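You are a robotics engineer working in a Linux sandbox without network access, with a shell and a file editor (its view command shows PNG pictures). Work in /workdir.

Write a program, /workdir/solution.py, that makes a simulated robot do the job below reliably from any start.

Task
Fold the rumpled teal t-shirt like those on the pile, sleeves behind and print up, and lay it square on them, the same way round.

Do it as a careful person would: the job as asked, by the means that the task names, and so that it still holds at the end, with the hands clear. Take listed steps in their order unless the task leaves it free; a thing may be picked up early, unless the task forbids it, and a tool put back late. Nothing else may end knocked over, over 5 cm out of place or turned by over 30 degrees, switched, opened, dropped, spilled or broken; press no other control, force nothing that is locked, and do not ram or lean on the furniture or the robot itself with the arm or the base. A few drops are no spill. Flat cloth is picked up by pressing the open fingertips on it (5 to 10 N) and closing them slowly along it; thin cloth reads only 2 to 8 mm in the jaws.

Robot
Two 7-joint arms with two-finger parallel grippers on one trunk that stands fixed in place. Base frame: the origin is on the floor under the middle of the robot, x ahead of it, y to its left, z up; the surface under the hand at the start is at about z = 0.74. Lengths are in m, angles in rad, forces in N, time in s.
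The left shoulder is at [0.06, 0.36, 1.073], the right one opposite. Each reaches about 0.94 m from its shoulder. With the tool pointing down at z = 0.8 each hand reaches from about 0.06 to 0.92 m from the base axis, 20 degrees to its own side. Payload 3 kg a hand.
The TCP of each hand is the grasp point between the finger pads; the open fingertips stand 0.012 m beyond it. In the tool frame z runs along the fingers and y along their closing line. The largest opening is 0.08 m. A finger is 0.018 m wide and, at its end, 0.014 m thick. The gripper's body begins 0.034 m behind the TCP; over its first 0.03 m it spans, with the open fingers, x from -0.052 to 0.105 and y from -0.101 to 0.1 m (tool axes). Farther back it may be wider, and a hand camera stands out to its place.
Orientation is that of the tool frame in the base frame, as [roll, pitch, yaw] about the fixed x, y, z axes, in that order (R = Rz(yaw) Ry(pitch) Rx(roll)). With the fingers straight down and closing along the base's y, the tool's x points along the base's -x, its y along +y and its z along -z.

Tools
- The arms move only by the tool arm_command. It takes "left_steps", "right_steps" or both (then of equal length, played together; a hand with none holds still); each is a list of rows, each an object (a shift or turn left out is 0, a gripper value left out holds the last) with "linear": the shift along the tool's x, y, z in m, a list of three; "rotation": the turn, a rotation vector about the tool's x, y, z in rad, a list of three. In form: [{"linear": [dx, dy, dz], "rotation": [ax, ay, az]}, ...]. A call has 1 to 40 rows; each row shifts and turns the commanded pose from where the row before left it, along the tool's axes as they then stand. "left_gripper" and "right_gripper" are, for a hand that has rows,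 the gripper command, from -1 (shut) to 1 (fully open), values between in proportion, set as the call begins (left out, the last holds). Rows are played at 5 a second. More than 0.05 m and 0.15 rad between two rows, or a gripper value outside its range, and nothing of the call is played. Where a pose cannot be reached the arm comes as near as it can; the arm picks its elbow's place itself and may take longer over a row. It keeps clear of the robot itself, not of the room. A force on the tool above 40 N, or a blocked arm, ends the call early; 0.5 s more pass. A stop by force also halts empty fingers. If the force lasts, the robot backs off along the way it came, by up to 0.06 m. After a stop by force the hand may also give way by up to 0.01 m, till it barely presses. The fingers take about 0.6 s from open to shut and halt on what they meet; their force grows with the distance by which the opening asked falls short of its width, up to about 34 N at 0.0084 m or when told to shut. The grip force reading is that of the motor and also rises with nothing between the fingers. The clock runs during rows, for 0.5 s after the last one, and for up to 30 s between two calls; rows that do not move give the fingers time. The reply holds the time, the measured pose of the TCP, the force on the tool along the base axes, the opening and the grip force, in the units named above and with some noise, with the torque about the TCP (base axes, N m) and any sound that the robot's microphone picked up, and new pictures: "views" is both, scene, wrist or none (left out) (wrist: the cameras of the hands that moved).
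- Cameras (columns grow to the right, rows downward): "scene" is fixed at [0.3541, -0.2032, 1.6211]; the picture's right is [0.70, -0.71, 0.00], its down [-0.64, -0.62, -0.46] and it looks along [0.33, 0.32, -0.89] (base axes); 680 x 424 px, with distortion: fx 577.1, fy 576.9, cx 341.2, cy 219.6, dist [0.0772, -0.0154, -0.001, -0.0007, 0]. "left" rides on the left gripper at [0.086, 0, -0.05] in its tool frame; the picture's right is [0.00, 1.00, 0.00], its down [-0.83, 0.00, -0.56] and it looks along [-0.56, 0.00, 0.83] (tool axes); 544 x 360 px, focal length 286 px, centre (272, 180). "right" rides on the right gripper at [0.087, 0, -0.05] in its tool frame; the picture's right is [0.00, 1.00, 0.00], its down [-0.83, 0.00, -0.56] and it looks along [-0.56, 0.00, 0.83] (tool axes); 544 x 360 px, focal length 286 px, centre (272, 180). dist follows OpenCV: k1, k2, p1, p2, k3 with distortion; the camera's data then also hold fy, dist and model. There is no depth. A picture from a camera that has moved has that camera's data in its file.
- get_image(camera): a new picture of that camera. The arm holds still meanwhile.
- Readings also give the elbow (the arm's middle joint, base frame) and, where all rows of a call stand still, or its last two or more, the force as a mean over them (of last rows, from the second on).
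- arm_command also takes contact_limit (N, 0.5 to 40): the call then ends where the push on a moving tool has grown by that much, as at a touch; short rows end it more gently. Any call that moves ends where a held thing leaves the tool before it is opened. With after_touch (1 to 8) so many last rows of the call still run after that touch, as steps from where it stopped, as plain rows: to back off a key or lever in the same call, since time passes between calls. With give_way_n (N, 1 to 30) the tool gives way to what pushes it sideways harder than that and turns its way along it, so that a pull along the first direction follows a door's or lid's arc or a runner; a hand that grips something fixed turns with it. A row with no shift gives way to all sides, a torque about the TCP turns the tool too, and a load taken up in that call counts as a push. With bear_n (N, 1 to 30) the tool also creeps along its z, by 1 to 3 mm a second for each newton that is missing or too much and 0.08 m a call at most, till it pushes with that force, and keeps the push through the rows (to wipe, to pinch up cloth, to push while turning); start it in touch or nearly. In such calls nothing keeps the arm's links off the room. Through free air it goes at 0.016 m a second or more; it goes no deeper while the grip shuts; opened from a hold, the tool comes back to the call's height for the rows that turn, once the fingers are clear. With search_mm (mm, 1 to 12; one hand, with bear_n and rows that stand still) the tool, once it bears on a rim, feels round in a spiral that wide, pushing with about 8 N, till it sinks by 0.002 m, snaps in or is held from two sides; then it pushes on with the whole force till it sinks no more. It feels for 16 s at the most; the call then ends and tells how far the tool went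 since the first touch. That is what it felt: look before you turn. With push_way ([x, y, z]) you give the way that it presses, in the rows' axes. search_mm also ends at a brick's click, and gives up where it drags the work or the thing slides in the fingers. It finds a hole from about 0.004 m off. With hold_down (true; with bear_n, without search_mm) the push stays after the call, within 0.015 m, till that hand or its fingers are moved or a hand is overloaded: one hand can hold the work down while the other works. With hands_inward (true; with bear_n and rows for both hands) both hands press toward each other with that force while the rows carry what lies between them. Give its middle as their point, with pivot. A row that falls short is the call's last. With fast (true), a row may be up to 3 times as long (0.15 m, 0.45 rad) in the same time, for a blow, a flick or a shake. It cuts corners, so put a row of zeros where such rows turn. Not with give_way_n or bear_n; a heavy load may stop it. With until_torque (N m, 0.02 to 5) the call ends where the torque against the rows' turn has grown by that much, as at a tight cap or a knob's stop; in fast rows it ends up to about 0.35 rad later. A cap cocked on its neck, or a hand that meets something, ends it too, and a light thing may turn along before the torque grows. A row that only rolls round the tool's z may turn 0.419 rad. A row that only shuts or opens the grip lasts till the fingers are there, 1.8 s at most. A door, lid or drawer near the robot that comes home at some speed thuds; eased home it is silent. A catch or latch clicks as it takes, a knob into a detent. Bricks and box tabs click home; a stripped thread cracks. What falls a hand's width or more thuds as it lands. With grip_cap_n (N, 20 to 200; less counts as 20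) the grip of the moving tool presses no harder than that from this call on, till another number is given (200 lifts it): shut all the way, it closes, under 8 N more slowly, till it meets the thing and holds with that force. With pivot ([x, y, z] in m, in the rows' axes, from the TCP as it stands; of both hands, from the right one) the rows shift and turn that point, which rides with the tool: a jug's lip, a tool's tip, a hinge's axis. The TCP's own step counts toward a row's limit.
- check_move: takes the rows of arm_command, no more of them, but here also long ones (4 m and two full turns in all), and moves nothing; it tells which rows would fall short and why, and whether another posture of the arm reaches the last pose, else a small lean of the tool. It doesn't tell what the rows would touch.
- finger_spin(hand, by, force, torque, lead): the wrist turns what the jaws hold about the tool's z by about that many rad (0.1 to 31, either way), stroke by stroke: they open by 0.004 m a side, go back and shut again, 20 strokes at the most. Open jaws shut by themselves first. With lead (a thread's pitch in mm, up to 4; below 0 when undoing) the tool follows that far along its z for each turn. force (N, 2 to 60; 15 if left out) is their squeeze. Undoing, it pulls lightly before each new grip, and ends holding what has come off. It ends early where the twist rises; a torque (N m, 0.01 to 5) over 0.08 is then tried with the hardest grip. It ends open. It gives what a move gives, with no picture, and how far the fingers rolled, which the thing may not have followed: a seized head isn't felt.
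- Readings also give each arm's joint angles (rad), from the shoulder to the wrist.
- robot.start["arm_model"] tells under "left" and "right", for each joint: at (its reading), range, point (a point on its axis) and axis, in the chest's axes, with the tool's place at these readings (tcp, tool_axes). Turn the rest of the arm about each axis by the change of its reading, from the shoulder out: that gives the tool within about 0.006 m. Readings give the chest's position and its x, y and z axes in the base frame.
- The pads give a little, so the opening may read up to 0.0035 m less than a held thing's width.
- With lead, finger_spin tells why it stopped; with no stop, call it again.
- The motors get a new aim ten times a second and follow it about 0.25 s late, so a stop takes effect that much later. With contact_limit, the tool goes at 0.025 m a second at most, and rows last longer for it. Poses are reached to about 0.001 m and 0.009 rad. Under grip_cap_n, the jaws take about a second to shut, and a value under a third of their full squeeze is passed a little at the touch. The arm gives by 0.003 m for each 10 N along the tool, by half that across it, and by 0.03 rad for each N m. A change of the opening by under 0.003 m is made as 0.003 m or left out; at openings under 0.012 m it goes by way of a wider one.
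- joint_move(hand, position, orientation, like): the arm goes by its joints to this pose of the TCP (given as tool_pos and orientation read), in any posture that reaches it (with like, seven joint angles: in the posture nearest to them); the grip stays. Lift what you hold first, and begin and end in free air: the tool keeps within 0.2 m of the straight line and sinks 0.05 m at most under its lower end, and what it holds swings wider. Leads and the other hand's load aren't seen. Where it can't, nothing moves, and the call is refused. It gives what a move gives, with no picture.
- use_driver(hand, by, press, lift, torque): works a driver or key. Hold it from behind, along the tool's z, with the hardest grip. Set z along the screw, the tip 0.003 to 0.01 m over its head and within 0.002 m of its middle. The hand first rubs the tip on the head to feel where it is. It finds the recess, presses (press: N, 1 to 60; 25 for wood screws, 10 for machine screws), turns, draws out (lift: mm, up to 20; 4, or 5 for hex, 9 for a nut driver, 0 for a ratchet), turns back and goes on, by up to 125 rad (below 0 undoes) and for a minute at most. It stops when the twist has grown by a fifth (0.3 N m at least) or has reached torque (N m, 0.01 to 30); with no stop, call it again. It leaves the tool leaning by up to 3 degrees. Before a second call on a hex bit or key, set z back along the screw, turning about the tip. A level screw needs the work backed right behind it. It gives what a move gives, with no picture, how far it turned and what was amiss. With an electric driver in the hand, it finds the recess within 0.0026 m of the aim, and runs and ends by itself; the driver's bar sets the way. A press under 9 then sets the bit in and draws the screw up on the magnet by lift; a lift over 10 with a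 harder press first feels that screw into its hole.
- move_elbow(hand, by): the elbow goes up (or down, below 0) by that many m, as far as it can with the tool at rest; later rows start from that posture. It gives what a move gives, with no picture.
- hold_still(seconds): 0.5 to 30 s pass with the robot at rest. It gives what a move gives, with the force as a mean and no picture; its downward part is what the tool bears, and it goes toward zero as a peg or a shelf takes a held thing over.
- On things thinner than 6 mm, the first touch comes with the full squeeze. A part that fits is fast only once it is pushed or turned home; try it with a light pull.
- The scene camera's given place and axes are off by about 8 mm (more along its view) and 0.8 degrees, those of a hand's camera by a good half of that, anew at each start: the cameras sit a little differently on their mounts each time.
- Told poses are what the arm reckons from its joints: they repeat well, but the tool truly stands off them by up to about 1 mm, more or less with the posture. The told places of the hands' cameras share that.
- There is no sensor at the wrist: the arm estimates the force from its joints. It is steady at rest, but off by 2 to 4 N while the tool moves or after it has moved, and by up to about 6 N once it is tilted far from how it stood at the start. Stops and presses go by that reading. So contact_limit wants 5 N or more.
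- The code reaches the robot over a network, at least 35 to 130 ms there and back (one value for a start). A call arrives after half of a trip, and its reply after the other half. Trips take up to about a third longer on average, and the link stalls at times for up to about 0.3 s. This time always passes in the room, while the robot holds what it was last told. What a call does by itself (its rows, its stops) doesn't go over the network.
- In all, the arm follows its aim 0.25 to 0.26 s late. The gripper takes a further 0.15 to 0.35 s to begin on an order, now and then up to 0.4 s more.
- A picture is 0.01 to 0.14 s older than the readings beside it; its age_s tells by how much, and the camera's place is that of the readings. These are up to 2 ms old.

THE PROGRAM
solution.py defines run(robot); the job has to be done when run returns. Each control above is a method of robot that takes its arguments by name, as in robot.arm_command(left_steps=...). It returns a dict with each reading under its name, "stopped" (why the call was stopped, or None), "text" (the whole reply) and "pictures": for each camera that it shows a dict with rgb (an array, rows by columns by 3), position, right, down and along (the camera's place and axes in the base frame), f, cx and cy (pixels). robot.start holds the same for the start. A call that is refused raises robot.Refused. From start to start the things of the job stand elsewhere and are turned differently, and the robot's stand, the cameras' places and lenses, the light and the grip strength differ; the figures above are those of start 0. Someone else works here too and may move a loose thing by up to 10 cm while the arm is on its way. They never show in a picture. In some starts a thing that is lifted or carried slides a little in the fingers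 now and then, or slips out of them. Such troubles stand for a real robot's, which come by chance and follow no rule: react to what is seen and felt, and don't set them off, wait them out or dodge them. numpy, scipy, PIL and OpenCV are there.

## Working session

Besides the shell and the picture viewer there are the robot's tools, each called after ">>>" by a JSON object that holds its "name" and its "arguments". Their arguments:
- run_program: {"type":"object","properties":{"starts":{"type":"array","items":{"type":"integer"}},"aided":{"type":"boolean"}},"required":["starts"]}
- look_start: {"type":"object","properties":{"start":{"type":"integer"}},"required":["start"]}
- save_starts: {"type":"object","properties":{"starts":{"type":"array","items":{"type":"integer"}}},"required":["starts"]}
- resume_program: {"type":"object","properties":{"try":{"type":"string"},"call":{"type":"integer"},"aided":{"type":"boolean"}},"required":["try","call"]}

Start 0 reads:
time_s: 0.0
left_tool_pos: [0.6594, 0.2024, 1.043]
left_orientation: [-3.14, 0.0, 3.14]
left_wrist_force: [0.0, 0.0, 0.0]
left_wrist_torque: [0.0, 0.0, 0.0]
left_width: 0.08
left_finger_force: 0.2
left_joint angles: [0.171, 0.241, 0.094, 1.827, -0.024, 1.073, 0.272]
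left_elbow: [0.2111, 0.3261, 1.36]
right_tool_pos: [0.5202, -0.2727, 1.073]
right_orientation: [-3.141, 0.0, -3.142]
right_wrist_force: [0.0, 0.0, 0.0]
right_wrist_torque: [0.0, 0.0, 0.0]
right_width: 0.08
right_finger_force: 0.0
right_joint angles: [0.103, -0.237, 0.08, 2.328, 0.023, 1.051, 0.169]
right_elbow: [0.065, -0.3529, 1.3989]
chest position: [-0.0001, -0.0002, 1.073]
chest axes: [[1.0, 0.0004, 0.0], [-0.0004, 1.0, 0.0], [0.0, 0.0, 1.0]]
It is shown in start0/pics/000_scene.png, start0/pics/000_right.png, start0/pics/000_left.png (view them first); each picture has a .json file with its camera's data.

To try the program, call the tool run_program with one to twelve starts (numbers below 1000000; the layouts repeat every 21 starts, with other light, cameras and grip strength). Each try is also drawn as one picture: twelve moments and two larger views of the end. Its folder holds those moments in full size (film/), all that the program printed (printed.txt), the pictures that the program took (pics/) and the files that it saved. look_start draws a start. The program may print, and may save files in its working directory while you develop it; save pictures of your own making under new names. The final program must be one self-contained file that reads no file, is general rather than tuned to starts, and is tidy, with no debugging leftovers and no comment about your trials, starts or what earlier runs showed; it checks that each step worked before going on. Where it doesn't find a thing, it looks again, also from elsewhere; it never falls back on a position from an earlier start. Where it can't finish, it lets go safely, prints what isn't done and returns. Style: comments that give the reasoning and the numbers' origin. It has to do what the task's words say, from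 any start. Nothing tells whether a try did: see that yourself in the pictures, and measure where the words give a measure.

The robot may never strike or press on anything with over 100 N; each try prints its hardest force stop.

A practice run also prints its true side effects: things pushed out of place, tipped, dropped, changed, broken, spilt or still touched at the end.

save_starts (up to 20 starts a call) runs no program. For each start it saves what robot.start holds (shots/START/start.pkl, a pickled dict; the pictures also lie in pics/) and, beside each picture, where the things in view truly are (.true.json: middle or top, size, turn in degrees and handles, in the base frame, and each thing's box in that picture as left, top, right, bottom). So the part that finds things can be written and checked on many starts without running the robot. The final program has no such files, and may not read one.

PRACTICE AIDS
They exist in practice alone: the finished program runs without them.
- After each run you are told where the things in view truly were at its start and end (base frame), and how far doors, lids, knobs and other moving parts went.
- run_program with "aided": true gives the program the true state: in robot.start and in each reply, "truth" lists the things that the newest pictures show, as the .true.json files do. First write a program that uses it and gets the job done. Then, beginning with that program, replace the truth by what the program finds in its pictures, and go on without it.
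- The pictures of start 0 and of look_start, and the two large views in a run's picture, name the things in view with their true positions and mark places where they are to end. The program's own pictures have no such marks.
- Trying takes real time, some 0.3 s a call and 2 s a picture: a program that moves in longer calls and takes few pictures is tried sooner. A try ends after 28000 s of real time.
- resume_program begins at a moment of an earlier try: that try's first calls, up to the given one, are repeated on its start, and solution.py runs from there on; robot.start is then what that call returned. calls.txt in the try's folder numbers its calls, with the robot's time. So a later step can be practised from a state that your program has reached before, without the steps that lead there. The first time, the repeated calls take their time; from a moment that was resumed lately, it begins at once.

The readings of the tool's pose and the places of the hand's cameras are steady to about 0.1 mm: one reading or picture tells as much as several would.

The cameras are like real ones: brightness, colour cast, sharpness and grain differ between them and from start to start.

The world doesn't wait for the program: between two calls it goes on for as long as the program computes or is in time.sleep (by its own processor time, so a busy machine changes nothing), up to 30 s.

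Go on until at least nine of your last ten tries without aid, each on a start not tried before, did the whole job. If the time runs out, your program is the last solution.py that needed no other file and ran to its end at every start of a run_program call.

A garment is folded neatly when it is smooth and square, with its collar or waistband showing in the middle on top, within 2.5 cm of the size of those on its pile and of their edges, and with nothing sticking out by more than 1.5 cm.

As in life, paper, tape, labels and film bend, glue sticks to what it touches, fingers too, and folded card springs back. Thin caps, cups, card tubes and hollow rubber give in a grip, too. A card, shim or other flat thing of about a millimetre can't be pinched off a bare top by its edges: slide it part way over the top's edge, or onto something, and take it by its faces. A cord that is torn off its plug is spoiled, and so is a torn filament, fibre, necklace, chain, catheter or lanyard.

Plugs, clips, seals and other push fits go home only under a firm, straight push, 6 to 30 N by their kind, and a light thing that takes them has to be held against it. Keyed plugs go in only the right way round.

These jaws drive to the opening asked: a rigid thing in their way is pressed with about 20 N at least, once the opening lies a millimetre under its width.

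```bash
cd /workdir; ls -laR . | head -50; cat start0/pics/*.json; nproc; free -g; python3 -c "import cv2, scipy, numpy; print(cv2.__version__, scipy.__version__, numpy.__version__)"; pip list 2>/dev/null
```

```text
.:
total 16
drwxr-xr-x  4 agent agent 4096 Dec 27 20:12 .
drwxr-xr-x 22 root  root  4096 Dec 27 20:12 ..
drwxr-xr-x  2 agent agent 4096 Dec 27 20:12 pics
drwxr-xr-x  3 agent agent 4096 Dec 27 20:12 start0

./pics:
total 8
drwxr-xr-x 2 agent agent 4096 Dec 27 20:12 .
drwxr-xr-x 4 agent agent 4096 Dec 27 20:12 ..

./start0:
total 12
drwxr-xr-x 3 agent agent 4096 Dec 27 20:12 .
drwxr-xr-x 4 agent agent 4096 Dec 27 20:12 ..
drwxr-xr-x 2 agent agent 4096 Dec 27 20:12 pics

./start0/pics:
total 824
drwxr-xr-x 2 agent agent   4096 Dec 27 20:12 .
drwxr-xr-x 3 agent agent   4096 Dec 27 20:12 ..
-rw-r--r-- 1 agent agent    197 Jan  1  1970 000_left.json
-rw-r--r-- 1 agent agent 181752 Jan  1  1970 000_left.png
-rw-r--r-- 1 agent agent    196 Jan  1  1970 000_right.json
-rw-r--r-- 1 agent agent 232562 Jan  1  1970 000_right.png
-rw-r--r-- 1 agent agent    278 Jan  1  1970 000_scene.json
-rw-r--r-- 1 agent agent 405230 Jan  1  1970 000_scene.png
{"position": [0.5733, 0.2028, 1.0935], "right": [0.0015, 1.0, -0.0006], "down": [0.8267, -0.0009, 0.5628], "along": [0.5628, -0.0014, -0.8267], "f": 285.6, "cx": 272.0, "cy": 180.0, "age_s": 0.016}{"position": [0.4331, -0.2731, 1.1235], "right": [0.0002, 1.0, 0.0004], "down": [0.8261, -0.0004, 0.5635], "along": [0.5635, 0.0003, -0.8261], "f": 285.6, "cx": 272.0, "cy": 180.0, "age_s": 0.028}{"position": [0.3541, -0.2032, 1.6211], "right": [0.6992, -0.7149, 0.0], "down": [-0.6361, -0.6221, -0.4564], "along": [0.3263, 0.3191, -0.8898], "f": 577.1, "cx": 341.2, "cy": 219.6, "fy": 576.9, "dist": [0.0772, -0.0154, -0.001, -0.0007, 0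], "model": "radial", "age_s": 0.013}2
               total        used        free      shared  buff/cache   available
Mem:               3           0           3           0           0           3
Swap:              0           0           0
4.12.0 1.16.1 2.3.5
```

View /workdir/start0/pics/000_scene.png

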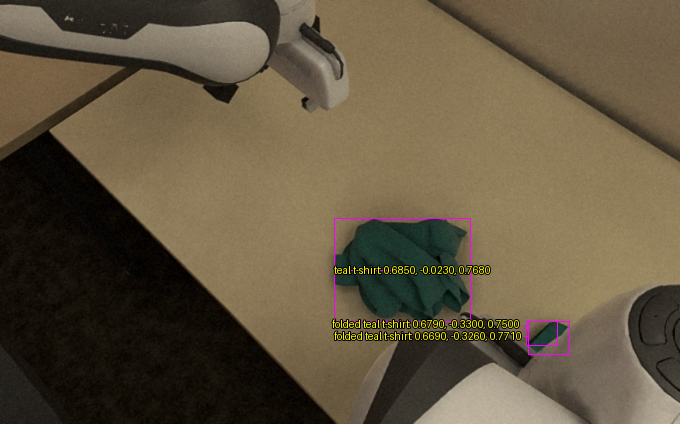

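View /workdir/start0/pics/000_left.png

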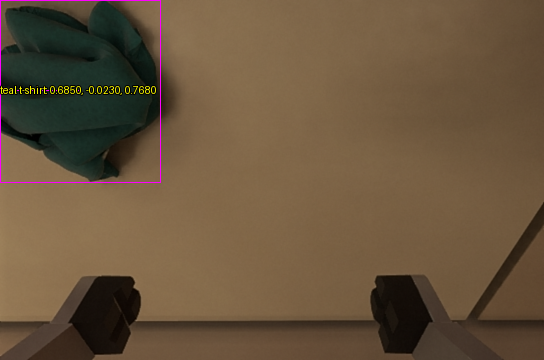

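View /workdir/start0/pics/000_right.png

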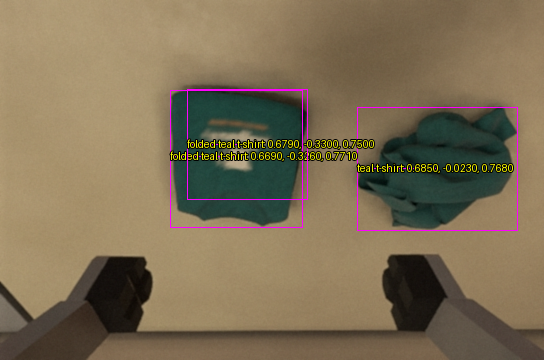

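>>> {"name": "save_starts", "arguments": {"starts": [0,1,2,3,4,5,6,7,8,9,10,11,12,13,14,15,16,17,18,19]}}

```text
shots/0: start.pkl, pics/000_scene.true.json, pics/000_right.true.json, pics/000_left.true.json
shots/1: start.pkl, pics/000_scene.true.json, pics/000_right.true.json, pics/000_left.true.json
shots/2: start.pkl, pics/000_scene.true.json, pics/000_right.true.json, pics/000_left.true.json
shots/3: start.pkl, pics/000_scene.true.json, pics/000_right.true.json, pics/000_left.true.json
shots/4: start.pkl, pics/000_scene.true.json, pics/000_right.true.json, pics/000_left.true.json
shots/5: start.pkl, pics/000_scene.true.json, pics/000_right.true.json, pics/000_left.true.json
shots/6: start.pkl, pics/000_scene.true.json, pics/000_right.true.json, pics/000_left.true.json
shots/7: start.pkl, pics/000_scene.true.json, pics/000_right.true.json, pics/000_left.true.json
shots/8: start.pkl, pics/000_scene.true.json, pics/000_right.true.json, pics/000_left.true.json
shots/9: start.pkl, pics/000_scene.true.json, pics/000_right.true.json, pics/000_left.true.json
shots/10: start.pkl, pics/000_scene.true.json, pics/000_right.true.json, pics/000_left.true.json
shots/11: start.pkl, pics/000_scene.true.json, pics/000_right.true.json, pics/000_left.true.json
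shots/12: start.pkl, pics/000_scene.true.json, pics/000_right.true.json, pics/000_left.true.json
shots/13: start.pkl, pics/000_scene.true.json, pics/000_right.true.json, pics/000_left.true.json
shots/14: start.pkl, pics/000_scene.true.json, pics/000_right.true.json, pics/000_left.true.json
shots/15: start.pkl, pics/000_scene.true.json, pics/000_right.true.json, pics/000_left.true.json
shots/16: start.pkl, pics/000_scene.true.json, pics/000_right.true.json, pics/000_left.true.json
shots/17: start.pkl, pics/000_scene.true.json, pics/000_right.true.json, pics/000_left.true.json
shots/18: start.pkl, pics/000_scene.true.json, pics/000_right.true.json, pics/000_left.true.json
shots/19: start.pkl, pics/000_scene.true.json, pics/000_right.true.json, pics/000_left.true.json
```

>>> {"name": "look_start", "arguments": {"start": 1}}

```text
time_s: 0.0
left_tool_pos: [0.5248, 0.1646, 1.02]
left_orientation: [3.141, 0.0, 3.141]
left_wrist_force: [0.0, 0.0, 0.0]
left_wrist_torque: [0.0, 0.0, 0.0]
left_width: 0.08
left_finger_force: 0.0
left_joint angles: [0.267, -0.068, 0.129, 2.29, 0.01, 0.92, 0.389]
left_elbow: [0.1151, 0.3338, 1.3941]
right_tool_pos: [0.5288, -0.3922, 1.0844]
right_orientation: [3.142, -0.002, -3.14]
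right_wrist_force: [0.0, 0.0, 0.0]
right_wrist_torque: [0.0, 0.0, 0.0]
right_width: 0.08
right_finger_force: 0.1
right_joint angles: [-0.065, -0.243, -0.005, 2.304, -0.002, 1.082, -0.068]
right_elbow: [0.064, -0.361, 1.4]
chest position: [0.0, -0.0001, 1.0731]
chest axes: [[1.0, 0.0, 0.0], [0.0, 1.0, 0.0], [0.0, 0.0, 1.0]]
pictures: runs/002_start1/pics/000_scene.png, runs/002_start1/pics/000_right.png, runs/002_start1/pics/000_left.png
```

```bash
cd /workdir; cat shots/0/pics/*.true.json; echo; python3 -c "
import pickle
s=pickle.load(open('shots/0/start.pkl','rb'))
for k,v in s.items():
    if k=='pictures':
        for c,p in v.items(): print(c,{a:(b if a!='rgb' else b.shape) for a,b in p.items()})
    else: print(k,repr(v))
"
python3 -c "
import cv2,numpy as np
for n,cam in enumerate(['scene']):
    ims=[cv2.resize(cv2.imread(f'shots/{i}/pics/000_{cam}.png'),(476,297),interpolation=cv2.INTER_AREA) for i in range(20)]
    for i,im in enumerate(ims): cv2.putText(im,str(i),(5,25),0,0.8,(0,255,255),2)
    cv2.imwrite('m_scene.png',np.vstack([np.hstack(ims[r*4:r*4+4]) for r in range(5)]))
"
```

```text
{"time_s": 0.0, "things": [{"name": "teal t-shirt", "centre": [0.685, -0.023, 0.768], "corners": [[0.584, 0.042, 0.753], [0.685, -0.135, 0.751], [0.807, -0.055, 0.748], [0.675, 0.076, 0.778]], "top_z": 0.813, "own_corners": [[0.62, -0.014, 0.742], [0.66, -0.096, 0.742], [0.694, -0.119, 0.741], [0.63, 0.053, 0.741]], "lies_open": 0.2, "neck": [0.786, -0.03, 0.742], "box": [0, 0, 160, 182]}, {"name": "folded teal t-shirt", "centre": [0.669, -0.326, 0.771], "size": [0.189, 0.229, 0.021], "yaw": -98.0, "tilt": 0, "foot_top_z": [0.761, 0.782]}, {"name": "folded teal t-shirt", "centre": [0.679, -0.33, 0.75], "size": [0.189, 0.229, 0.021], "yaw": -100.0, "tilt": 0, "foot_top_z":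 [0.738, 0.762]}]}{"time_s": 0.0, "things": [{"name": "teal t-shirt", "centre": [0.685, -0.023, 0.768], "corners": [[0.584, 0.042, 0.753], [0.685, -0.135, 0.751], [0.807, -0.055, 0.748], [0.675, 0.076, 0.778]], "top_z": 0.813, "own_corners": [[0.62, -0.014, 0.742], [0.66, -0.096, 0.742], [0.694, -0.119, 0.741], [0.63, 0.053, 0.741]], "lies_open": 0.2, "neck": [0.786, -0.03, 0.742], "box": [357, 107, 517, 230]}, {"name": "folded teal t-shirt", "centre": [0.669, -0.326, 0.771], "size": [0.189, 0.229, 0.021], "yaw": -98.0, "tilt": 0, "foot_top_z": [0.761, 0.782], "box": [170, 90, 302, 227]}, {"name": "folded teal t-shirt", "centre": [0.679, -0.33, 0.75], "size": [0.189, 0.229, 0.021], "yaw": -100.0, "tilt": 0, "foot_top_z": [0.738, 0.762], "box": [187, 89, 307, 199]}]}{"time_s": 0.0, "things": [{"name": "teal t-shirt", "centre": [0.685, -0.023, 0.768], "corners": [[0.584, 0.042, 0.753], [0.685, -0.135, 0.751], [0.807, -0.055, 0.748], [0.675, 0.076, 0.778]], "top_z": 0.813, "own_corners": [[0.62, -0.014, 0.742], [0.66, -0.096, 0.742], [0.694, -0.119, 0.741], [0.63, 0.053, 0.741]], "lies_open": 0.2, "neck": [0.786, -0.03, 0.742], "box": [334, 218, 470, 321]}, {"name": "folded teal t-shirt", "centre": [0.669, -0.326, 0.771], "size": [0.189, 0.229, 0.021], "yaw": -98.0, "tilt": 0, "foot_top_z": [0.761, 0.782], "box": [528, 321, 569, 354]}, {"name": "folded teal t-shirt", "centre": [0.679, -0.33, 0.75], "size": [0.189, 0.229, 0.021], "yaw": -100.0, "tilt": 0, "foot_top_z": [0.738, 0.762], "box": [526, 321, 557, 345]}]}
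stopped None
text 'time_s: 0.0\nleft_tool_pos: [0.6594, 0.2024, 1.043]\nleft_orientation: [-3.14, 0.0, 3.14]\nleft_wrist_force: [0.0, 0.0, 0.0]\nleft_wrist_torque: [0.0, 0.0, 0.0]\nleft_width: 0.08\nleft_finger_force: 0.2\nleft_joint angles: [0.171, 0.241, 0.094, 1.827, -0.024, 1.073, 0.272]\nleft_elbow: [0.2111, 0.3261, 1.36]\nright_tool_pos: [0.5202, -0.2727, 1.073]\nright_orientation: [-3.141, 0.0, -3.142]\nright_wrist_force: [0.0, 0.0, 0.0]\nright_wrist_torque: [0.0, 0.0, 0.0]\nright_width: 0.08\nright_finger_force: 0.0\nright_joint angles: [0.103, -0.237, 0.08, 2.328, 0.023, 1.051, 0.169]\nright_elbow: [0.065, -0.3529, 1.3989]\nchest position: [-0.0001, -0.0002, 1.073]\nchest axes: [[1.0, 0.0004, 0.0], [-0.0004, 1.0, 0.0], [0.0, 0.0, 1.0]]'
time_s 0.0
left_tool_pos [0.6594, 0.2024, 1.043]
left_orientation [-3.14, 0.0, 3.14]
left_wrist_force [0.0, 0.0, 0.0]
left_wrist_torque [0.0, 0.0, 0.0]
left_width 0.08
left_finger_force 0.2
left_joint angles [0.171, 0.241, 0.094, 1.827, -0.024, 1.073, 0.272]
left_elbow [0.2111, 0.3261, 1.36]
right_tool_pos [0.5202, -0.2727, 1.073]
right_orientation [-3.141, 0.0, -3.142]
right_wrist_force [0.0, 0.0, 0.0]
right_wrist_torque [0.0, 0.0, 0.0]
right_width 0.08
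right_finger_force 0.0
right_joint angles [0.103, -0.237, 0.08, 2.328, 0.023, 1.051, 0.169]
right_elbow [0.065, -0.3529, 1.3989]
chest position [-0.0001, -0.0002, 1.073]
chest axes [[1.0, 0.0004, 0.0], [-0.0004, 1.0, 0.0], [0.0, 0.0, 1.0]]
scene {'position': array([ 0.3541, -0.2032,  1.6211]), 'right': array([ 0.6992, -0.7149,  0.    ]), 'down': array([-0.6361, -0.6221, -0.4564]), 'along': array([ 0.3263,  0.3191, -0.8898]), 'f': 577.1, 'cx': 341.2, 'cy': 219.6, 'fy': 576.9, 'dist': array([ 0.0772, -0.0154, -0.001 , -0.0007,  0.    ]), 'model': 'radial', 'age_s': 0.013, 'rgb': (424, 680, 3)}
right {'position': array([ 0.4331, -0.2731,  1.1235]), 'right': array([2.e-04, 1.e+00, 4.e-04]), 'down': array([ 8.261e-01, -4.000e-04,  5.635e-01]), 'along': array([ 5.635e-01,  3.000e-04, -8.261e-01]), 'f': 285.6, 'cx': 272.0, 'cy': 180.0, 'age_s': 0.028, 'rgb': (360, 544, 3)}
left {'position': array([0.5733, 0.2028, 1.0935]), 'right': array([ 1.5e-03,  1.0e+00, -6.0e-04]), 'down': array([ 0.8267, -0.0009,  0.5628]), 'along': array([ 0.5628, -0.0014, -0.8267]), 'f': 285.6, 'cx': 272.0, 'cy': 180.0, 'age_s': 0.016, 'rgb': (360, 544, 3)}
arm_model {'left': {'at': [0.17069, 0.24033, 0.09372, 1.82806, -0.02426, 1.07425, 0.27192], 'range': [[-2.86234, 2.86234], [-1.72788, 1.72788], [-2.86234, 2.86234], [0.10472, 3.03687], [-2.86234, 2.86234], [-0.57596, 3.12414], [-3.64774, 2.07694]], 'point': [[0.06, 0.36, 0.0], [0.06, 0.36, 0.0], [0.1341, 0.3472, 0.3069], [0.2114, 0.3261, 0.2874], [0.5749, 0.2261, 0.177], [0.5749, 0.2261, 0.177], [0.6596, 0.2023, 0.07]], 'axis': [[0.0, 0.0, -1.0], [0.1699, 0.9855, 0.0], [-0.2346, 0.0404, -0.9713], [0.2587, 0.9657, -0.0223], [-0.8465, 0.2378, 0.4763], [0.27, 0.9629, -0.0009], [0.0001, 0.0009, 1.0]], 'slides': [False, False, False, False, False, False,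 False], 'tcp': [0.6596, 0.2022, -0.03], 'tool_axes': [[-1.0, 0.0015, 0.0001], [0.0015, 1.0, -0.0009], [-0.0001, -0.0009, -1.0]]}, 'right': {'at': [0.10367, -0.23771, 0.07941, 2.32809, 0.02199, 1.04999, 0.16982], 'range': [[-2.86234, 2.86234], [-1.72788, 1.72788], [-2.86234, 2.86234], [0.10472, 3.03687], [-2.86234, 2.86234], [-0.57596, 3.12414], [-3.64774, 2.07694]], 'point': [[0.06, -0.36, 0.0], [0.06, -0.36, 0.0], [-0.014, -0.3677, 0.3071], [0.0648, -0.3529, 0.3265], [0.4333, -0.2878, 0.2072], [0.4333, -0.2878, 0.2072], [0.5201, -0.2729, 0.1002]], 'axis': [[0.0, 0.0, 1.0], [-0.1035, 0.9946, 0.0], [-0.2343, -0.0244, 0.9719], [-0.1799, 0.9835, -0.0187], [0.8552, 0.147, -0.497], [-0.1692, 0.9856, 0.0004], [0.0005, 0.0004, -1.0]], 'slides': [False, False, False, False, False, False, False], 'tcp': [0.5201, -0.2728, 0.0002], 'tool_axes': [[-1.0, -0.0001, -0.0005], [-0.0001, 1.0, 0.0004], [0.0005, 0.0004, -1.0]]}}
```

View /workdir/m_scene.png

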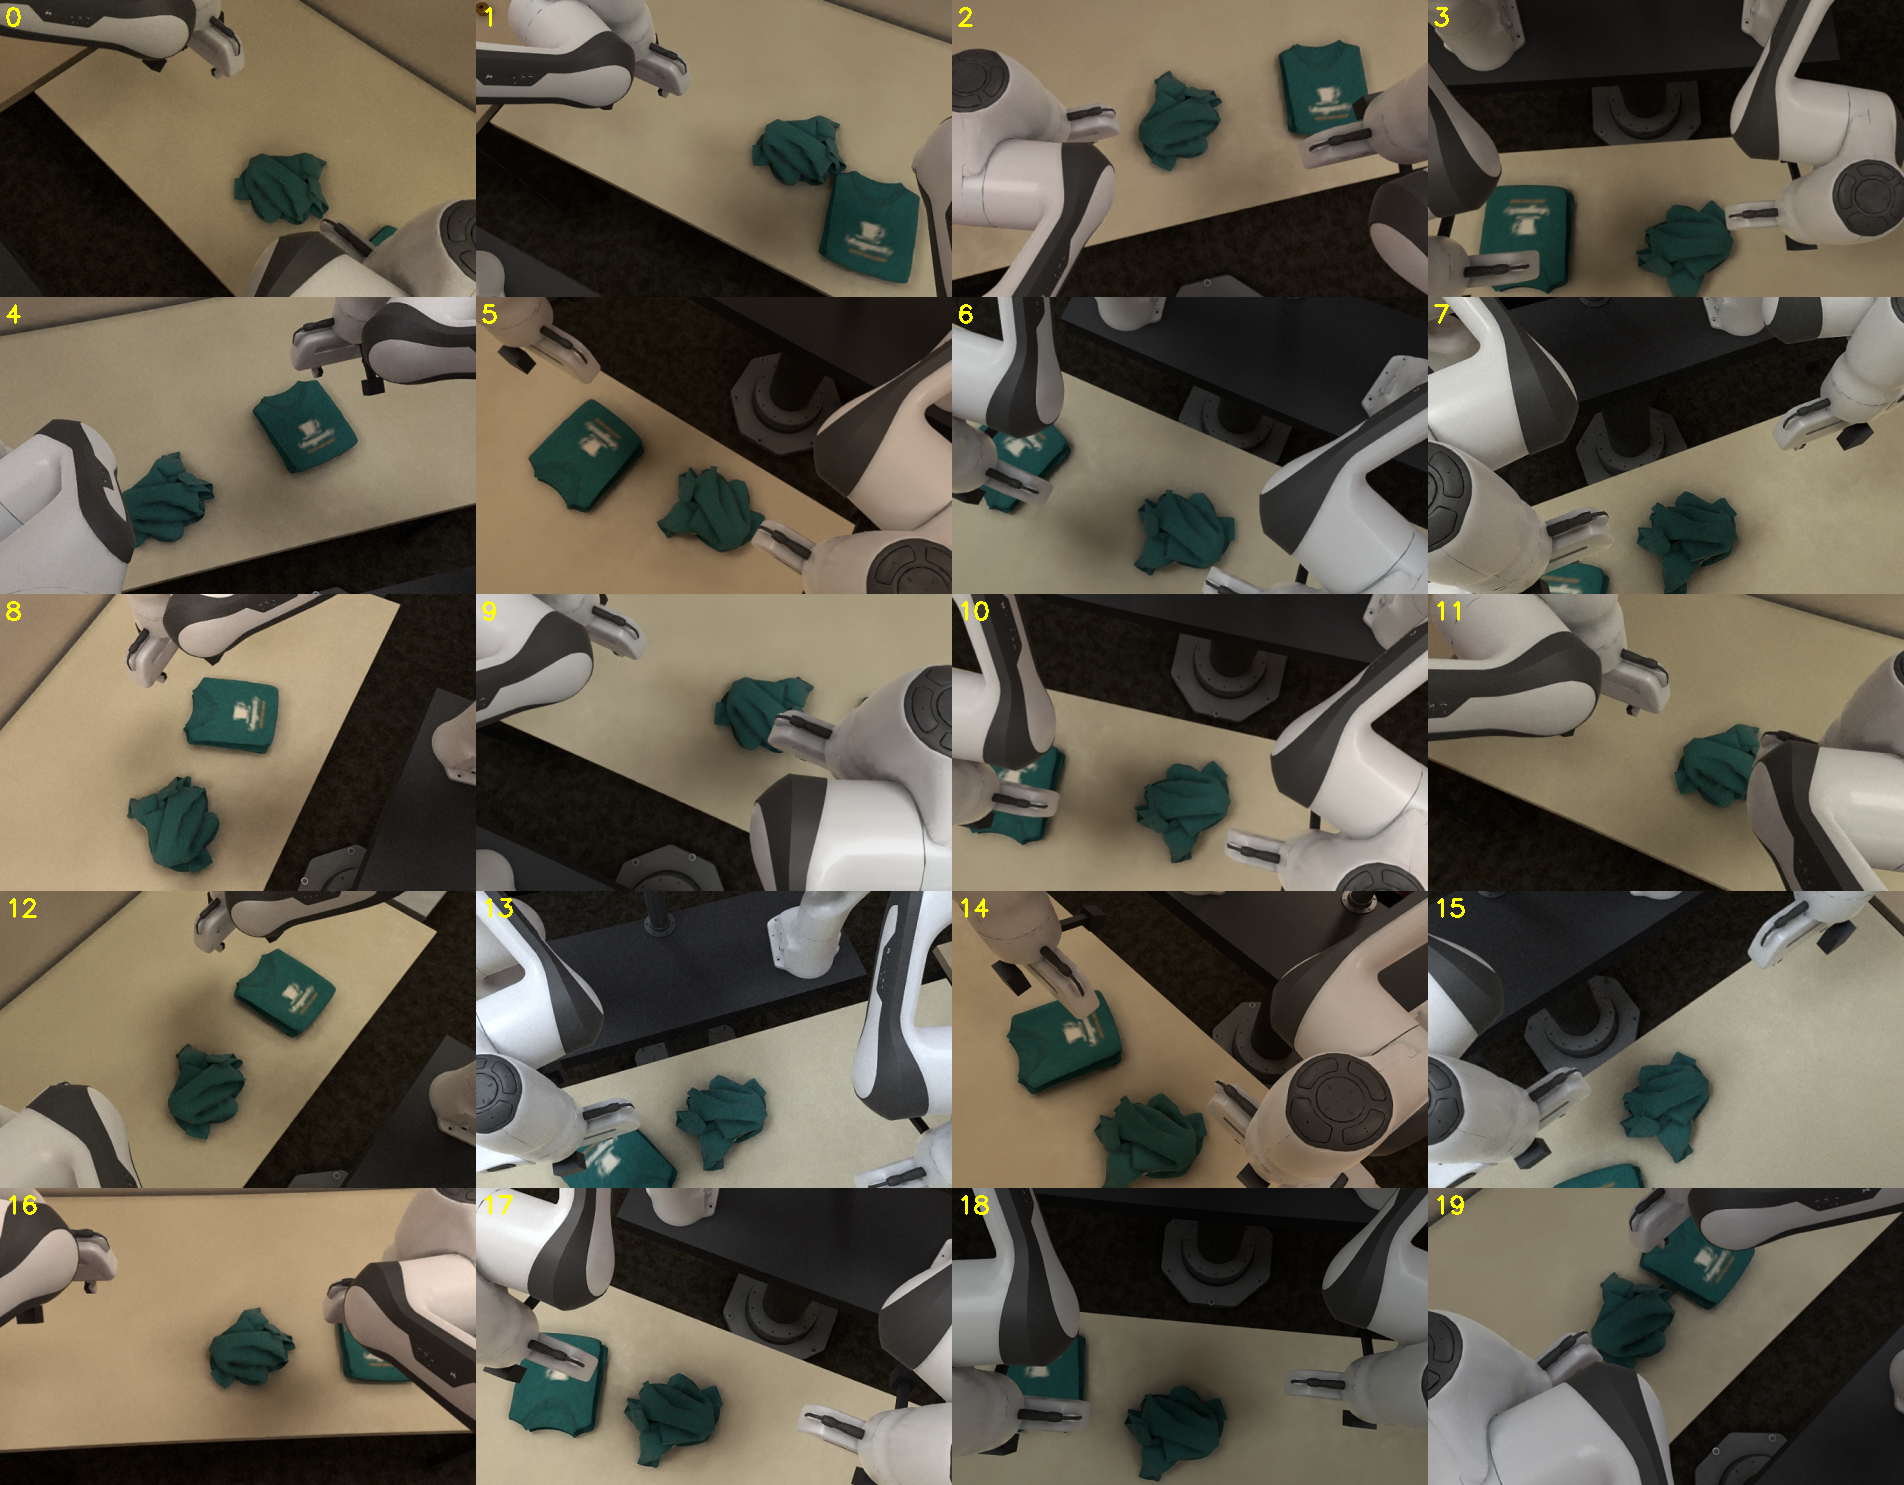

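```bash
cd /workdir; python3 -c "
import json,pickle,numpy as np
np.set_printoptions(precision=3,suppress=True,linewidth=200)
for i in range(20):
    s=pickle.load(open(f'shots/{i}/start.pkl','rb'))
    th={}
    for c in ['scene','left','right']:
        for t in json.load(open(f'shots/{i}/pics/000_{c}.true.json'))['things']:
            th[(t['name'],tuple(t['centre']))]=t
    print('==',i,'cam',s['scene']['position'],s['scene']['along'],s['scene']['f'],s['scene']['rgb'].shape,s['left']['f'],s['left']['rgb'].shape, 'chest',s['chest position'])
    for k,t in th.items():
        t.pop('box',0); t.pop('corners',0)
        print('  ',t)
"

```

```text
Traceback (most recent call last):
  File "<string>", line 10, in <module>
    print('==',i,'cam',s['scene']['position'],s['scene']['along'],s['scene']['f'],s['scene']['rgb'].shape,s['left']['f'],s['left']['rgb'].shape, 'chest',s['chest position'])
                       ~^^^^^^^^^
KeyError: 'scene'
```

```bash
cd /workdir; cat > tools.py <<'E'
import cv2,numpy as np,pickle,json
def proj(p,P):
    P=np.asarray(P,float); d=P-p['position']
    x=d@p['right'];y=d@p['down'];z=d@p['along']
    x=x/z;y=y/z
    if 'dist' in p:
        k1,k2,p1,p2,k3=p['dist'];r2=x*x+y*y;k=1+k1*r2+k2*r2*r2+k3*r2**3
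        x,y=x*k+2*p1*x*y+p2*(r2+2*x*x),y*k+p1*(r2+2*y*y)+2*p2*x*y
    return np.stack([p['cx']+p['f']*x,p['cy']+p.get('fy',p['f'])*y],-1),z
def ortho(p,z=0.74,x0=0.2,x1=1.3,y0=-0.8,y1=0.8,res=0.002):
    xs=np.arange(x1,x0,-res);ys=np.arange(y1,y0,-res)
    X,Y=np.meshgrid(xs,ys,indexing='ij')
    uv,d=proj(p,np.stack([X,Y,np.full_like(X,z)],-1))
    uv[d<=0]=-1
    return cv2.remap(p['rgb'],uv[...,0].astype('f4'),uv[...,1].astype('f4'),cv2.INTER_CUBIC)
E
python3 -c "
from tools import *
ims=[]
for i in range(20):
    s=pickle.load(open(f'shots/{i}/start.pkl','rb'))
    im=ortho(s['scene'],res=0.0035)[...,::-1].copy();cv2.putText(im,str(i),(5,25),0,0.8,(0,255,255),2)
    ims.append(im)
cv2.imwrite('m_o.png',np.vstack([np.hstack(ims[r*4:r*4+4]) for r in range(5)]))
"
```

```text
Traceback (most recent call last):
  File "<string>", line 6, in <module>
    im=ortho(s['scene'],res=0.0035)[...,::-1].copy();cv2.putText(im,str(i),(5,25),0,0.8,(0,255,255),2)
             ~^^^^^^^^^
KeyError: 'scene'
```

View /workdir/m_o.png

```text
The path /workdir/m_o.png does not exist. Please provide a valid path.
```

```bash
cd /workdir; python3 -c "
import json,pickle,numpy as np
np.set_printoptions(precision=3,suppress=True,linewidth=200)
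for i in range(20):
    s0=pickle.load(open(f'shots/{i}/start.pkl','rb'));s=s0['pictures']
    th={}
    for c in ['scene','left','right']:
        for t in json.load(open(f'shots/{i}/pics/000_{c}.true.json'))['things']:
            th[(t['name'],tuple(t['centre']))]=t
    print('==',i,'cam',s['scene']['position'],s['scene']['along'],s['scene']['f'],s['scene']['rgb'].shape,s['left']['f'],s['left']['rgb'].shape)
    for k,t in th.items():
        t.pop('box',0); t.pop('corners',0);t.pop('tilt',0)
        print('  ',*t.values())
"
python3 -c "
from tools import *
ims=[]
for i in range(20):
    s=pickle.load(open(f'shots/{i}/start.pkl','rb'))['pictures']
    im=ortho(s['scene'],res=0.0035)[...,::-1].copy();cv2.putText(im,str(i),(5,25),0,0.8,(0,255,255),2)
    ims.append(im)
cv2.imwrite('m_o.png',np.vstack([np.hstack(ims[r*4:r*4+4]) for r in range(5)]))
"
```

```text
== 0 cam [ 0.354 -0.203  1.621] [ 0.326  0.319 -0.89 ] 577.1 (424, 680, 3) 285.6 (360, 544, 3)
   teal t-shirt [0.685, -0.023, 0.768] 0.813 [[0.62, -0.014, 0.742], [0.66, -0.096, 0.742], [0.694, -0.119, 0.741], [0.63, 0.053, 0.741]] 0.2 [0.786, -0.03, 0.742]
   folded teal t-shirt [0.669, -0.326, 0.771] [0.189, 0.229, 0.021] -98.0 [0.761, 0.782]
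   folded teal t-shirt [0.679, -0.33, 0.75] [0.189, 0.229, 0.021] -100.0 [0.738, 0.762]
== 1 cam [ 0.222 -0.164  1.639] [ 0.365  0.196 -0.91 ] 577.1 (424, 680, 3) 285.6 (360, 544, 3)
   teal t-shirt [0.66, -0.145, 0.768] 0.813 [[0.599, -0.121, 0.742], [0.619, -0.211, 0.742], [0.649, -0.239, 0.743], [0.624, -0.059, 0.741]] 0.2 [0.757, -0.175, 0.742]
   folded teal t-shirt [0.561, -0.347, 0.771] [0.189, 0.229, 0.021] -80.0 [0.761, 0.782]
   folded teal t-shirt [0.572, -0.335, 0.75] [0.189, 0.229, 0.021] -83.0 [0.738, 0.762]
== 2 cam [0.415 0.024 1.641] [ 0.189 -0.044 -0.981] 577.1 (424, 680, 3) 285.6 (360, 544, 3)
   teal t-shirt [0.665, -0.011, 0.768] 0.813 [[0.6, -0.014, 0.742], [0.655, -0.088, 0.742], [0.692, -0.104, 0.741], [0.597, 0.053, 0.741]] 0.2 [0.767, 0.001, 0.742]
   folded teal t-shirt [0.662, -0.359, 0.771] [0.189, 0.229, 0.021] -98.0 [0.761, 0.782]
   folded teal t-shirt [0.672, -0.363, 0.75] [0.189, 0.229, 0.021] -101.0 [0.738, 0.762]
== 3 cam [0.572 0.039 1.665] [-0.207  0.013 -0.978] 577.1 (424, 680, 3) 285.6 (360, 544, 3)
   teal t-shirt [0.582, 0.087, 0.768] 0.813 [[0.517, 0.097, 0.742], [0.556, 0.014, 0.742], [0.59, -0.009, 0.741], [0.528, 0.163, 0.741]] 0.2 [0.683, 0.079, 0.742]
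   folded teal t-shirt [0.531, -0.257, 0.771] [0.189, 0.229, 0.021] -95.0 [0.761, 0.782]
   folded teal t-shirt [0.541, -0.259, 0.75] [0.189, 0.229, 0.021] -98.0 [0.738, 0.762]
== 4 cam [0.137 0.278 1.639] [ 0.416 -0.102 -0.904] 577.1 (424, 680, 3) 285.6 (360, 544, 3)
   teal t-shirt [0.453, 0.389, 0.768] 0.813 [[0.391, 0.409, 0.742], [0.416, 0.321, 0.742], [0.446, 0.292, 0.741], [0.412, 0.472, 0.741]] 0.2 [0.552, 0.364, 0.742]
   folded teal t-shirt [0.561, 0.026, 0.771] [0.189, 0.229, 0.021] -76.0 [0.761, 0.782]
   folded teal t-shirt [0.572, 0.038, 0.75] [0.189, 0.229, 0.021] -79.0 [0.738, 0.762]
== 5 cam [0.719 0.084 1.671] [-0.212 -0.133 -0.968] 577.1 (424, 680, 3) 285.6 (360, 544, 3)
   teal t-shirt [0.633, 0.028, 0.768] 0.813 [[0.582, 0.07, 0.742], [0.573, -0.021, 0.742], [0.59, -0.059, 0.741], [0.626, 0.121, 0.741]] 0.2 [0.716, -0.031, 0.742]
   folded teal t-shirt [0.678, -0.285, 0.771] [0.189, 0.229, 0.021] -98.0 [0.761, 0.782]
   folded teal t-shirt [0.688, -0.289, 0.75] [0.189, 0.229, 0.021] -100.0 [0.738, 0.762]
== 6 cam [0.526 0.021 1.673] [-0.202 -0.09  -0.975] 577.1 (424, 680, 3) 285.6 (360, 544, 3)
   teal t-shirt [0.517, 0.002, 0.768] 0.813 [[0.458, 0.031, 0.742], [0.47, -0.06, 0.742], [0.495, -0.092, 0.741], [0.489, 0.091, 0.741]] 0.21 [0.611, -0.037, 0.742]
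   folded teal t-shirt [0.516, -0.425, 0.771] [0.189, 0.229, 0.021] -108.0 [0.761, 0.782]
   folded teal t-shirt [0.525, -0.424, 0.75] [0.189, 0.229, 0.021] -110.0 [0.738, 0.762]
== 7 cam [ 0.76  -0.156  1.629] [-0.395  0.163 -0.904] 577.1 (424, 680, 3) 285.6 (360, 544, 3)
   teal t-shirt [0.584, -0.029, 0.768] 0.813 [[0.534, 0.013, 0.742], [0.524, -0.078, 0.742], [0.54, -0.115, 0.741], [0.578, 0.064, 0.741]] 0.21 [0.666, -0.089, 0.742]
   folded teal t-shirt [0.634, -0.34, 0.771] [0.189, 0.229, 0.021] -120.0 [0.761, 0.782]
   folded teal t-shirt [0.643, -0.337, 0.75] [0.189, 0.229, 0.021] -122.0 [0.738, 0.762]
== 8 cam [0.337 0.24  1.661] [ 0.196 -0.365 -0.91 ] 577.1 (424, 680, 3) 285.6 (360, 544, 3)
   teal t-shirt [0.571, 0.121, 0.768] 0.813 [[0.506, 0.114, 0.742], [0.565, 0.044, 0.742], [0.604, 0.03, 0.741], [0.5, 0.181, 0.741]] 0.2 [0.672, 0.139, 0.742]
   folded teal t-shirt [0.589, -0.179, 0.771] [0.189, 0.229, 0.021] -70.0 [0.761, 0.782]
   folded teal t-shirt [0.598, -0.17, 0.75] [0.189, 0.229, 0.021] -73.0 [0.738, 0.762]
== 9 cam [ 0.387 -0.048  1.629] [ 0.164  0.074 -0.984] 577.1 (424, 680, 3) 285.6 (360, 544, 3)
   teal t-shirt [0.644, -0.048, 0.768] 0.813 [[0.588, -0.014, 0.742], [0.594, -0.106, 0.742], [0.617, -0.14, 0.741], [0.622, 0.043, 0.741]] 0.21 [0.736, -0.093, 0.742]
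   folded teal t-shirt [0.677, -0.333, 0.771] [0.189, 0.229, 0.021] -85.0 [0.761, 0.782]
   folded teal t-shirt [0.689, -0.326, 0.75] [0.189, 0.229, 0.021] -88.0 [0.738, 0.762]
== 10 cam [ 0.541 -0.028  1.653] [-0.11  -0.025 -0.994] 577.1 (424, 680, 3) 285.6 (360, 544, 3)
   teal t-shirt [0.576, -0.038, 0.768] 0.813 [[0.511, -0.044, 0.742], [0.57, -0.115, 0.742], [0.608, -0.129, 0.741], [0.505, 0.023, 0.741]] 0.21 [0.677, -0.02, 0.742]
   folded teal t-shirt [0.618, -0.418, 0.771] [0.189, 0.229, 0.021] -90.0 [0.761, 0.782]
   folded teal t-shirt [0.628, -0.415, 0.75] [0.189, 0.229, 0.021] -92.0 [0.738, 0.762]
== 11 cam [ 0.241 -0.105  1.558] [ 0.397  0.172 -0.902] 577.1 (424, 680, 3) 285.6 (360, 544, 3)
   teal t-shirt [0.622, -0.077, 0.768] 0.813 [[0.557, -0.065, 0.742], [0.594, -0.149, 0.742], [0.627, -0.173, 0.741], [0.57, 0.001, 0.741]] 0.2 [0.723, -0.088, 0.742]
   folded teal t-shirt [0.624, -0.315, 0.771] [0.189, 0.229, 0.021] -115.0 [0.761, 0.782]
   folded teal t-shirt [0.633, -0.31, 0.75] [0.189, 0.229, 0.021] -117.0 [0.738, 0.762]
== 12 cam [0.309 0.178 1.673] [ 0.255 -0.314 -0.914] 577.1 (424, 680, 3) 285.6 (360, 544, 3)
   teal t-shirt [0.543, 0.0, 0.768] 0.813 [[0.483, 0.026, 0.742], [0.499, -0.064, 0.742], [0.526, -0.095, 0.741], [0.51, 0.087, 0.741]] 0.2 [0.639, -0.034, 0.742]
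   folded teal t-shirt [0.552, -0.331, 0.771] [0.189, 0.229, 0.021] -90.0 [0.761, 0.782]
   folded teal t-shirt [0.562, -0.327, 0.75] [0.189, 0.229, 0.021] -92.0 [0.738, 0.762]
== 13 cam [ 0.614 -0.084  1.692] [-0.375  0.11  -0.92 ] 577.1 (424, 680, 3) 285.6 (360, 544, 3)
   teal t-shirt [0.421, 0.004, 0.768] 0.813 [[0.365, 0.038, 0.742], [0.369, -0.053, 0.742], [0.391, -0.088, 0.741], [0.401, 0.095, 0.741]] 0.2 [0.511, -0.043, 0.742]
   folded teal t-shirt [0.466, -0.256, 0.771] [0.189, 0.229, 0.021] -62.0 [0.761, 0.782]
   folded teal t-shirt [0.472, -0.251, 0.75] [0.189, 0.229, 0.021] -65.0 [0.738, 0.762]
== 14 cam [0.693 0.242 1.572] [-0.298 -0.291 -0.909] 577.1 (424, 680, 3) 285.6 (360, 544, 3)
   teal t-shirt [0.64, 0.071, 0.768] 0.813 [[0.575, 0.062, 0.742], [0.636, -0.006, 0.742], [0.676, -0.019, 0.741], [0.567, 0.129, 0.741]] 0.21 [0.74, 0.092, 0.742]
   folded teal t-shirt [0.618, -0.218, 0.771] [0.189, 0.229, 0.021] -112.0 [0.761, 0.782]
   folded teal t-shirt [0.627, -0.213, 0.75] [0.189, 0.229, 0.021] -115.0 [0.738, 0.762]
== 15 cam [ 0.63  -0.068  1.638] [-0.232  0.17  -0.958] 577.1 (424, 680, 3) 285.6 (360, 544, 3)
   teal t-shirt [0.548, 0.021, 0.768] 0.813 [[0.487, 0.046, 0.742], [0.505, -0.044, 0.742], [0.532, -0.075, 0.741], [0.514, 0.107, 0.741]] 0.2 [0.644, -0.012, 0.742]
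   folded teal t-shirt [0.673, -0.225, 0.771] [0.189, 0.229, 0.021] -110.0 [0.761, 0.782]
   folded teal t-shirt [0.682, -0.222, 0.75] [0.189, 0.229, 0.021] -113.0 [0.738, 0.762]
== 16 cam [ 0.273 -0.042  1.628] [ 0.461 -0.019 -0.887] 577.1 (424, 680, 3) 285.6 (360, 544, 3)
   teal t-shirt [0.699, -0.096, 0.768] 0.813 [[0.634, -0.085, 0.742], [0.673, -0.169, 0.742], [0.706, -0.192, 0.741], [0.645, -0.019, 0.741]] 0.21 [0.8, -0.105, 0.742]
   folded teal t-shirt [0.71, -0.412, 0.771] [0.189, 0.229, 0.021] -92.0 [0.761, 0.782]
   folded teal t-shirt [0.72, -0.411, 0.75] [0.189, 0.229, 0.021] -95.0 [0.738, 0.762]
== 17 cam [ 0.567 -0.035  1.67 ] [-0.203 -0.082 -0.976] 577.1 (424, 680, 3) 285.6 (360, 544, 3)
   teal t-shirt [0.57, -0.16, 0.768] 0.813 [[0.505, -0.151, 0.742], [0.545, -0.233, 0.742], [0.579, -0.256, 0.741], [0.515, -0.084, 0.741]] 0.21 [0.672, -0.167, 0.742]
   folded teal t-shirt [0.595, -0.428, 0.771] [0.189, 0.229, 0.021] -74.0 [0.761, 0.782]
   folded teal t-shirt [0.605, -0.416, 0.75] [0.189, 0.229, 0.021] -77.0 [0.738, 0.762]
== 18 cam [ 0.612 -0.039  1.668] [-0.134 -0.014 -0.991] 577.1 (424, 680, 3) 285.6 (360, 544, 3)
   teal t-shirt [0.679, -0.076, 0.768] 0.813 [[0.62, -0.047, 0.742], [0.633, -0.138, 0.742], [0.658, -0.17, 0.741], [0.65, 0.013, 0.741]] 0.2 [0.774, -0.114, 0.742]
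   folded teal t-shirt [0.598, -0.38, 0.771] [0.189, 0.229, 0.021] -84.0 [0.761, 0.782]
   folded teal t-shirt [0.61, -0.371, 0.75] [0.189, 0.229, 0.021] -86.0 [0.738, 0.762]
== 19 cam [0.312 0.147 1.592] [ 0.202 -0.196 -0.959] 577.1 (424, 680, 3) 285.6 (360, 544, 3)
   teal t-shirt [0.583, -0.004, 0.768] 0.813 [[0.521, 0.016, 0.742], [0.545, -0.072, 0.742], [0.575, -0.1, 0.741], [0.543, 0.08, 0.741]] 0.2 [0.682, -0.029, 0.742]
   folded teal t-shirt [0.591, -0.217, 0.771] [0.189, 0.229, 0.021] -79.0 [0.761, 0.782]
   folded teal t-shirt [0.601, -0.205, 0.75] [0.189, 0.229, 0.021] -81.0 [0.738, 0.762]
```

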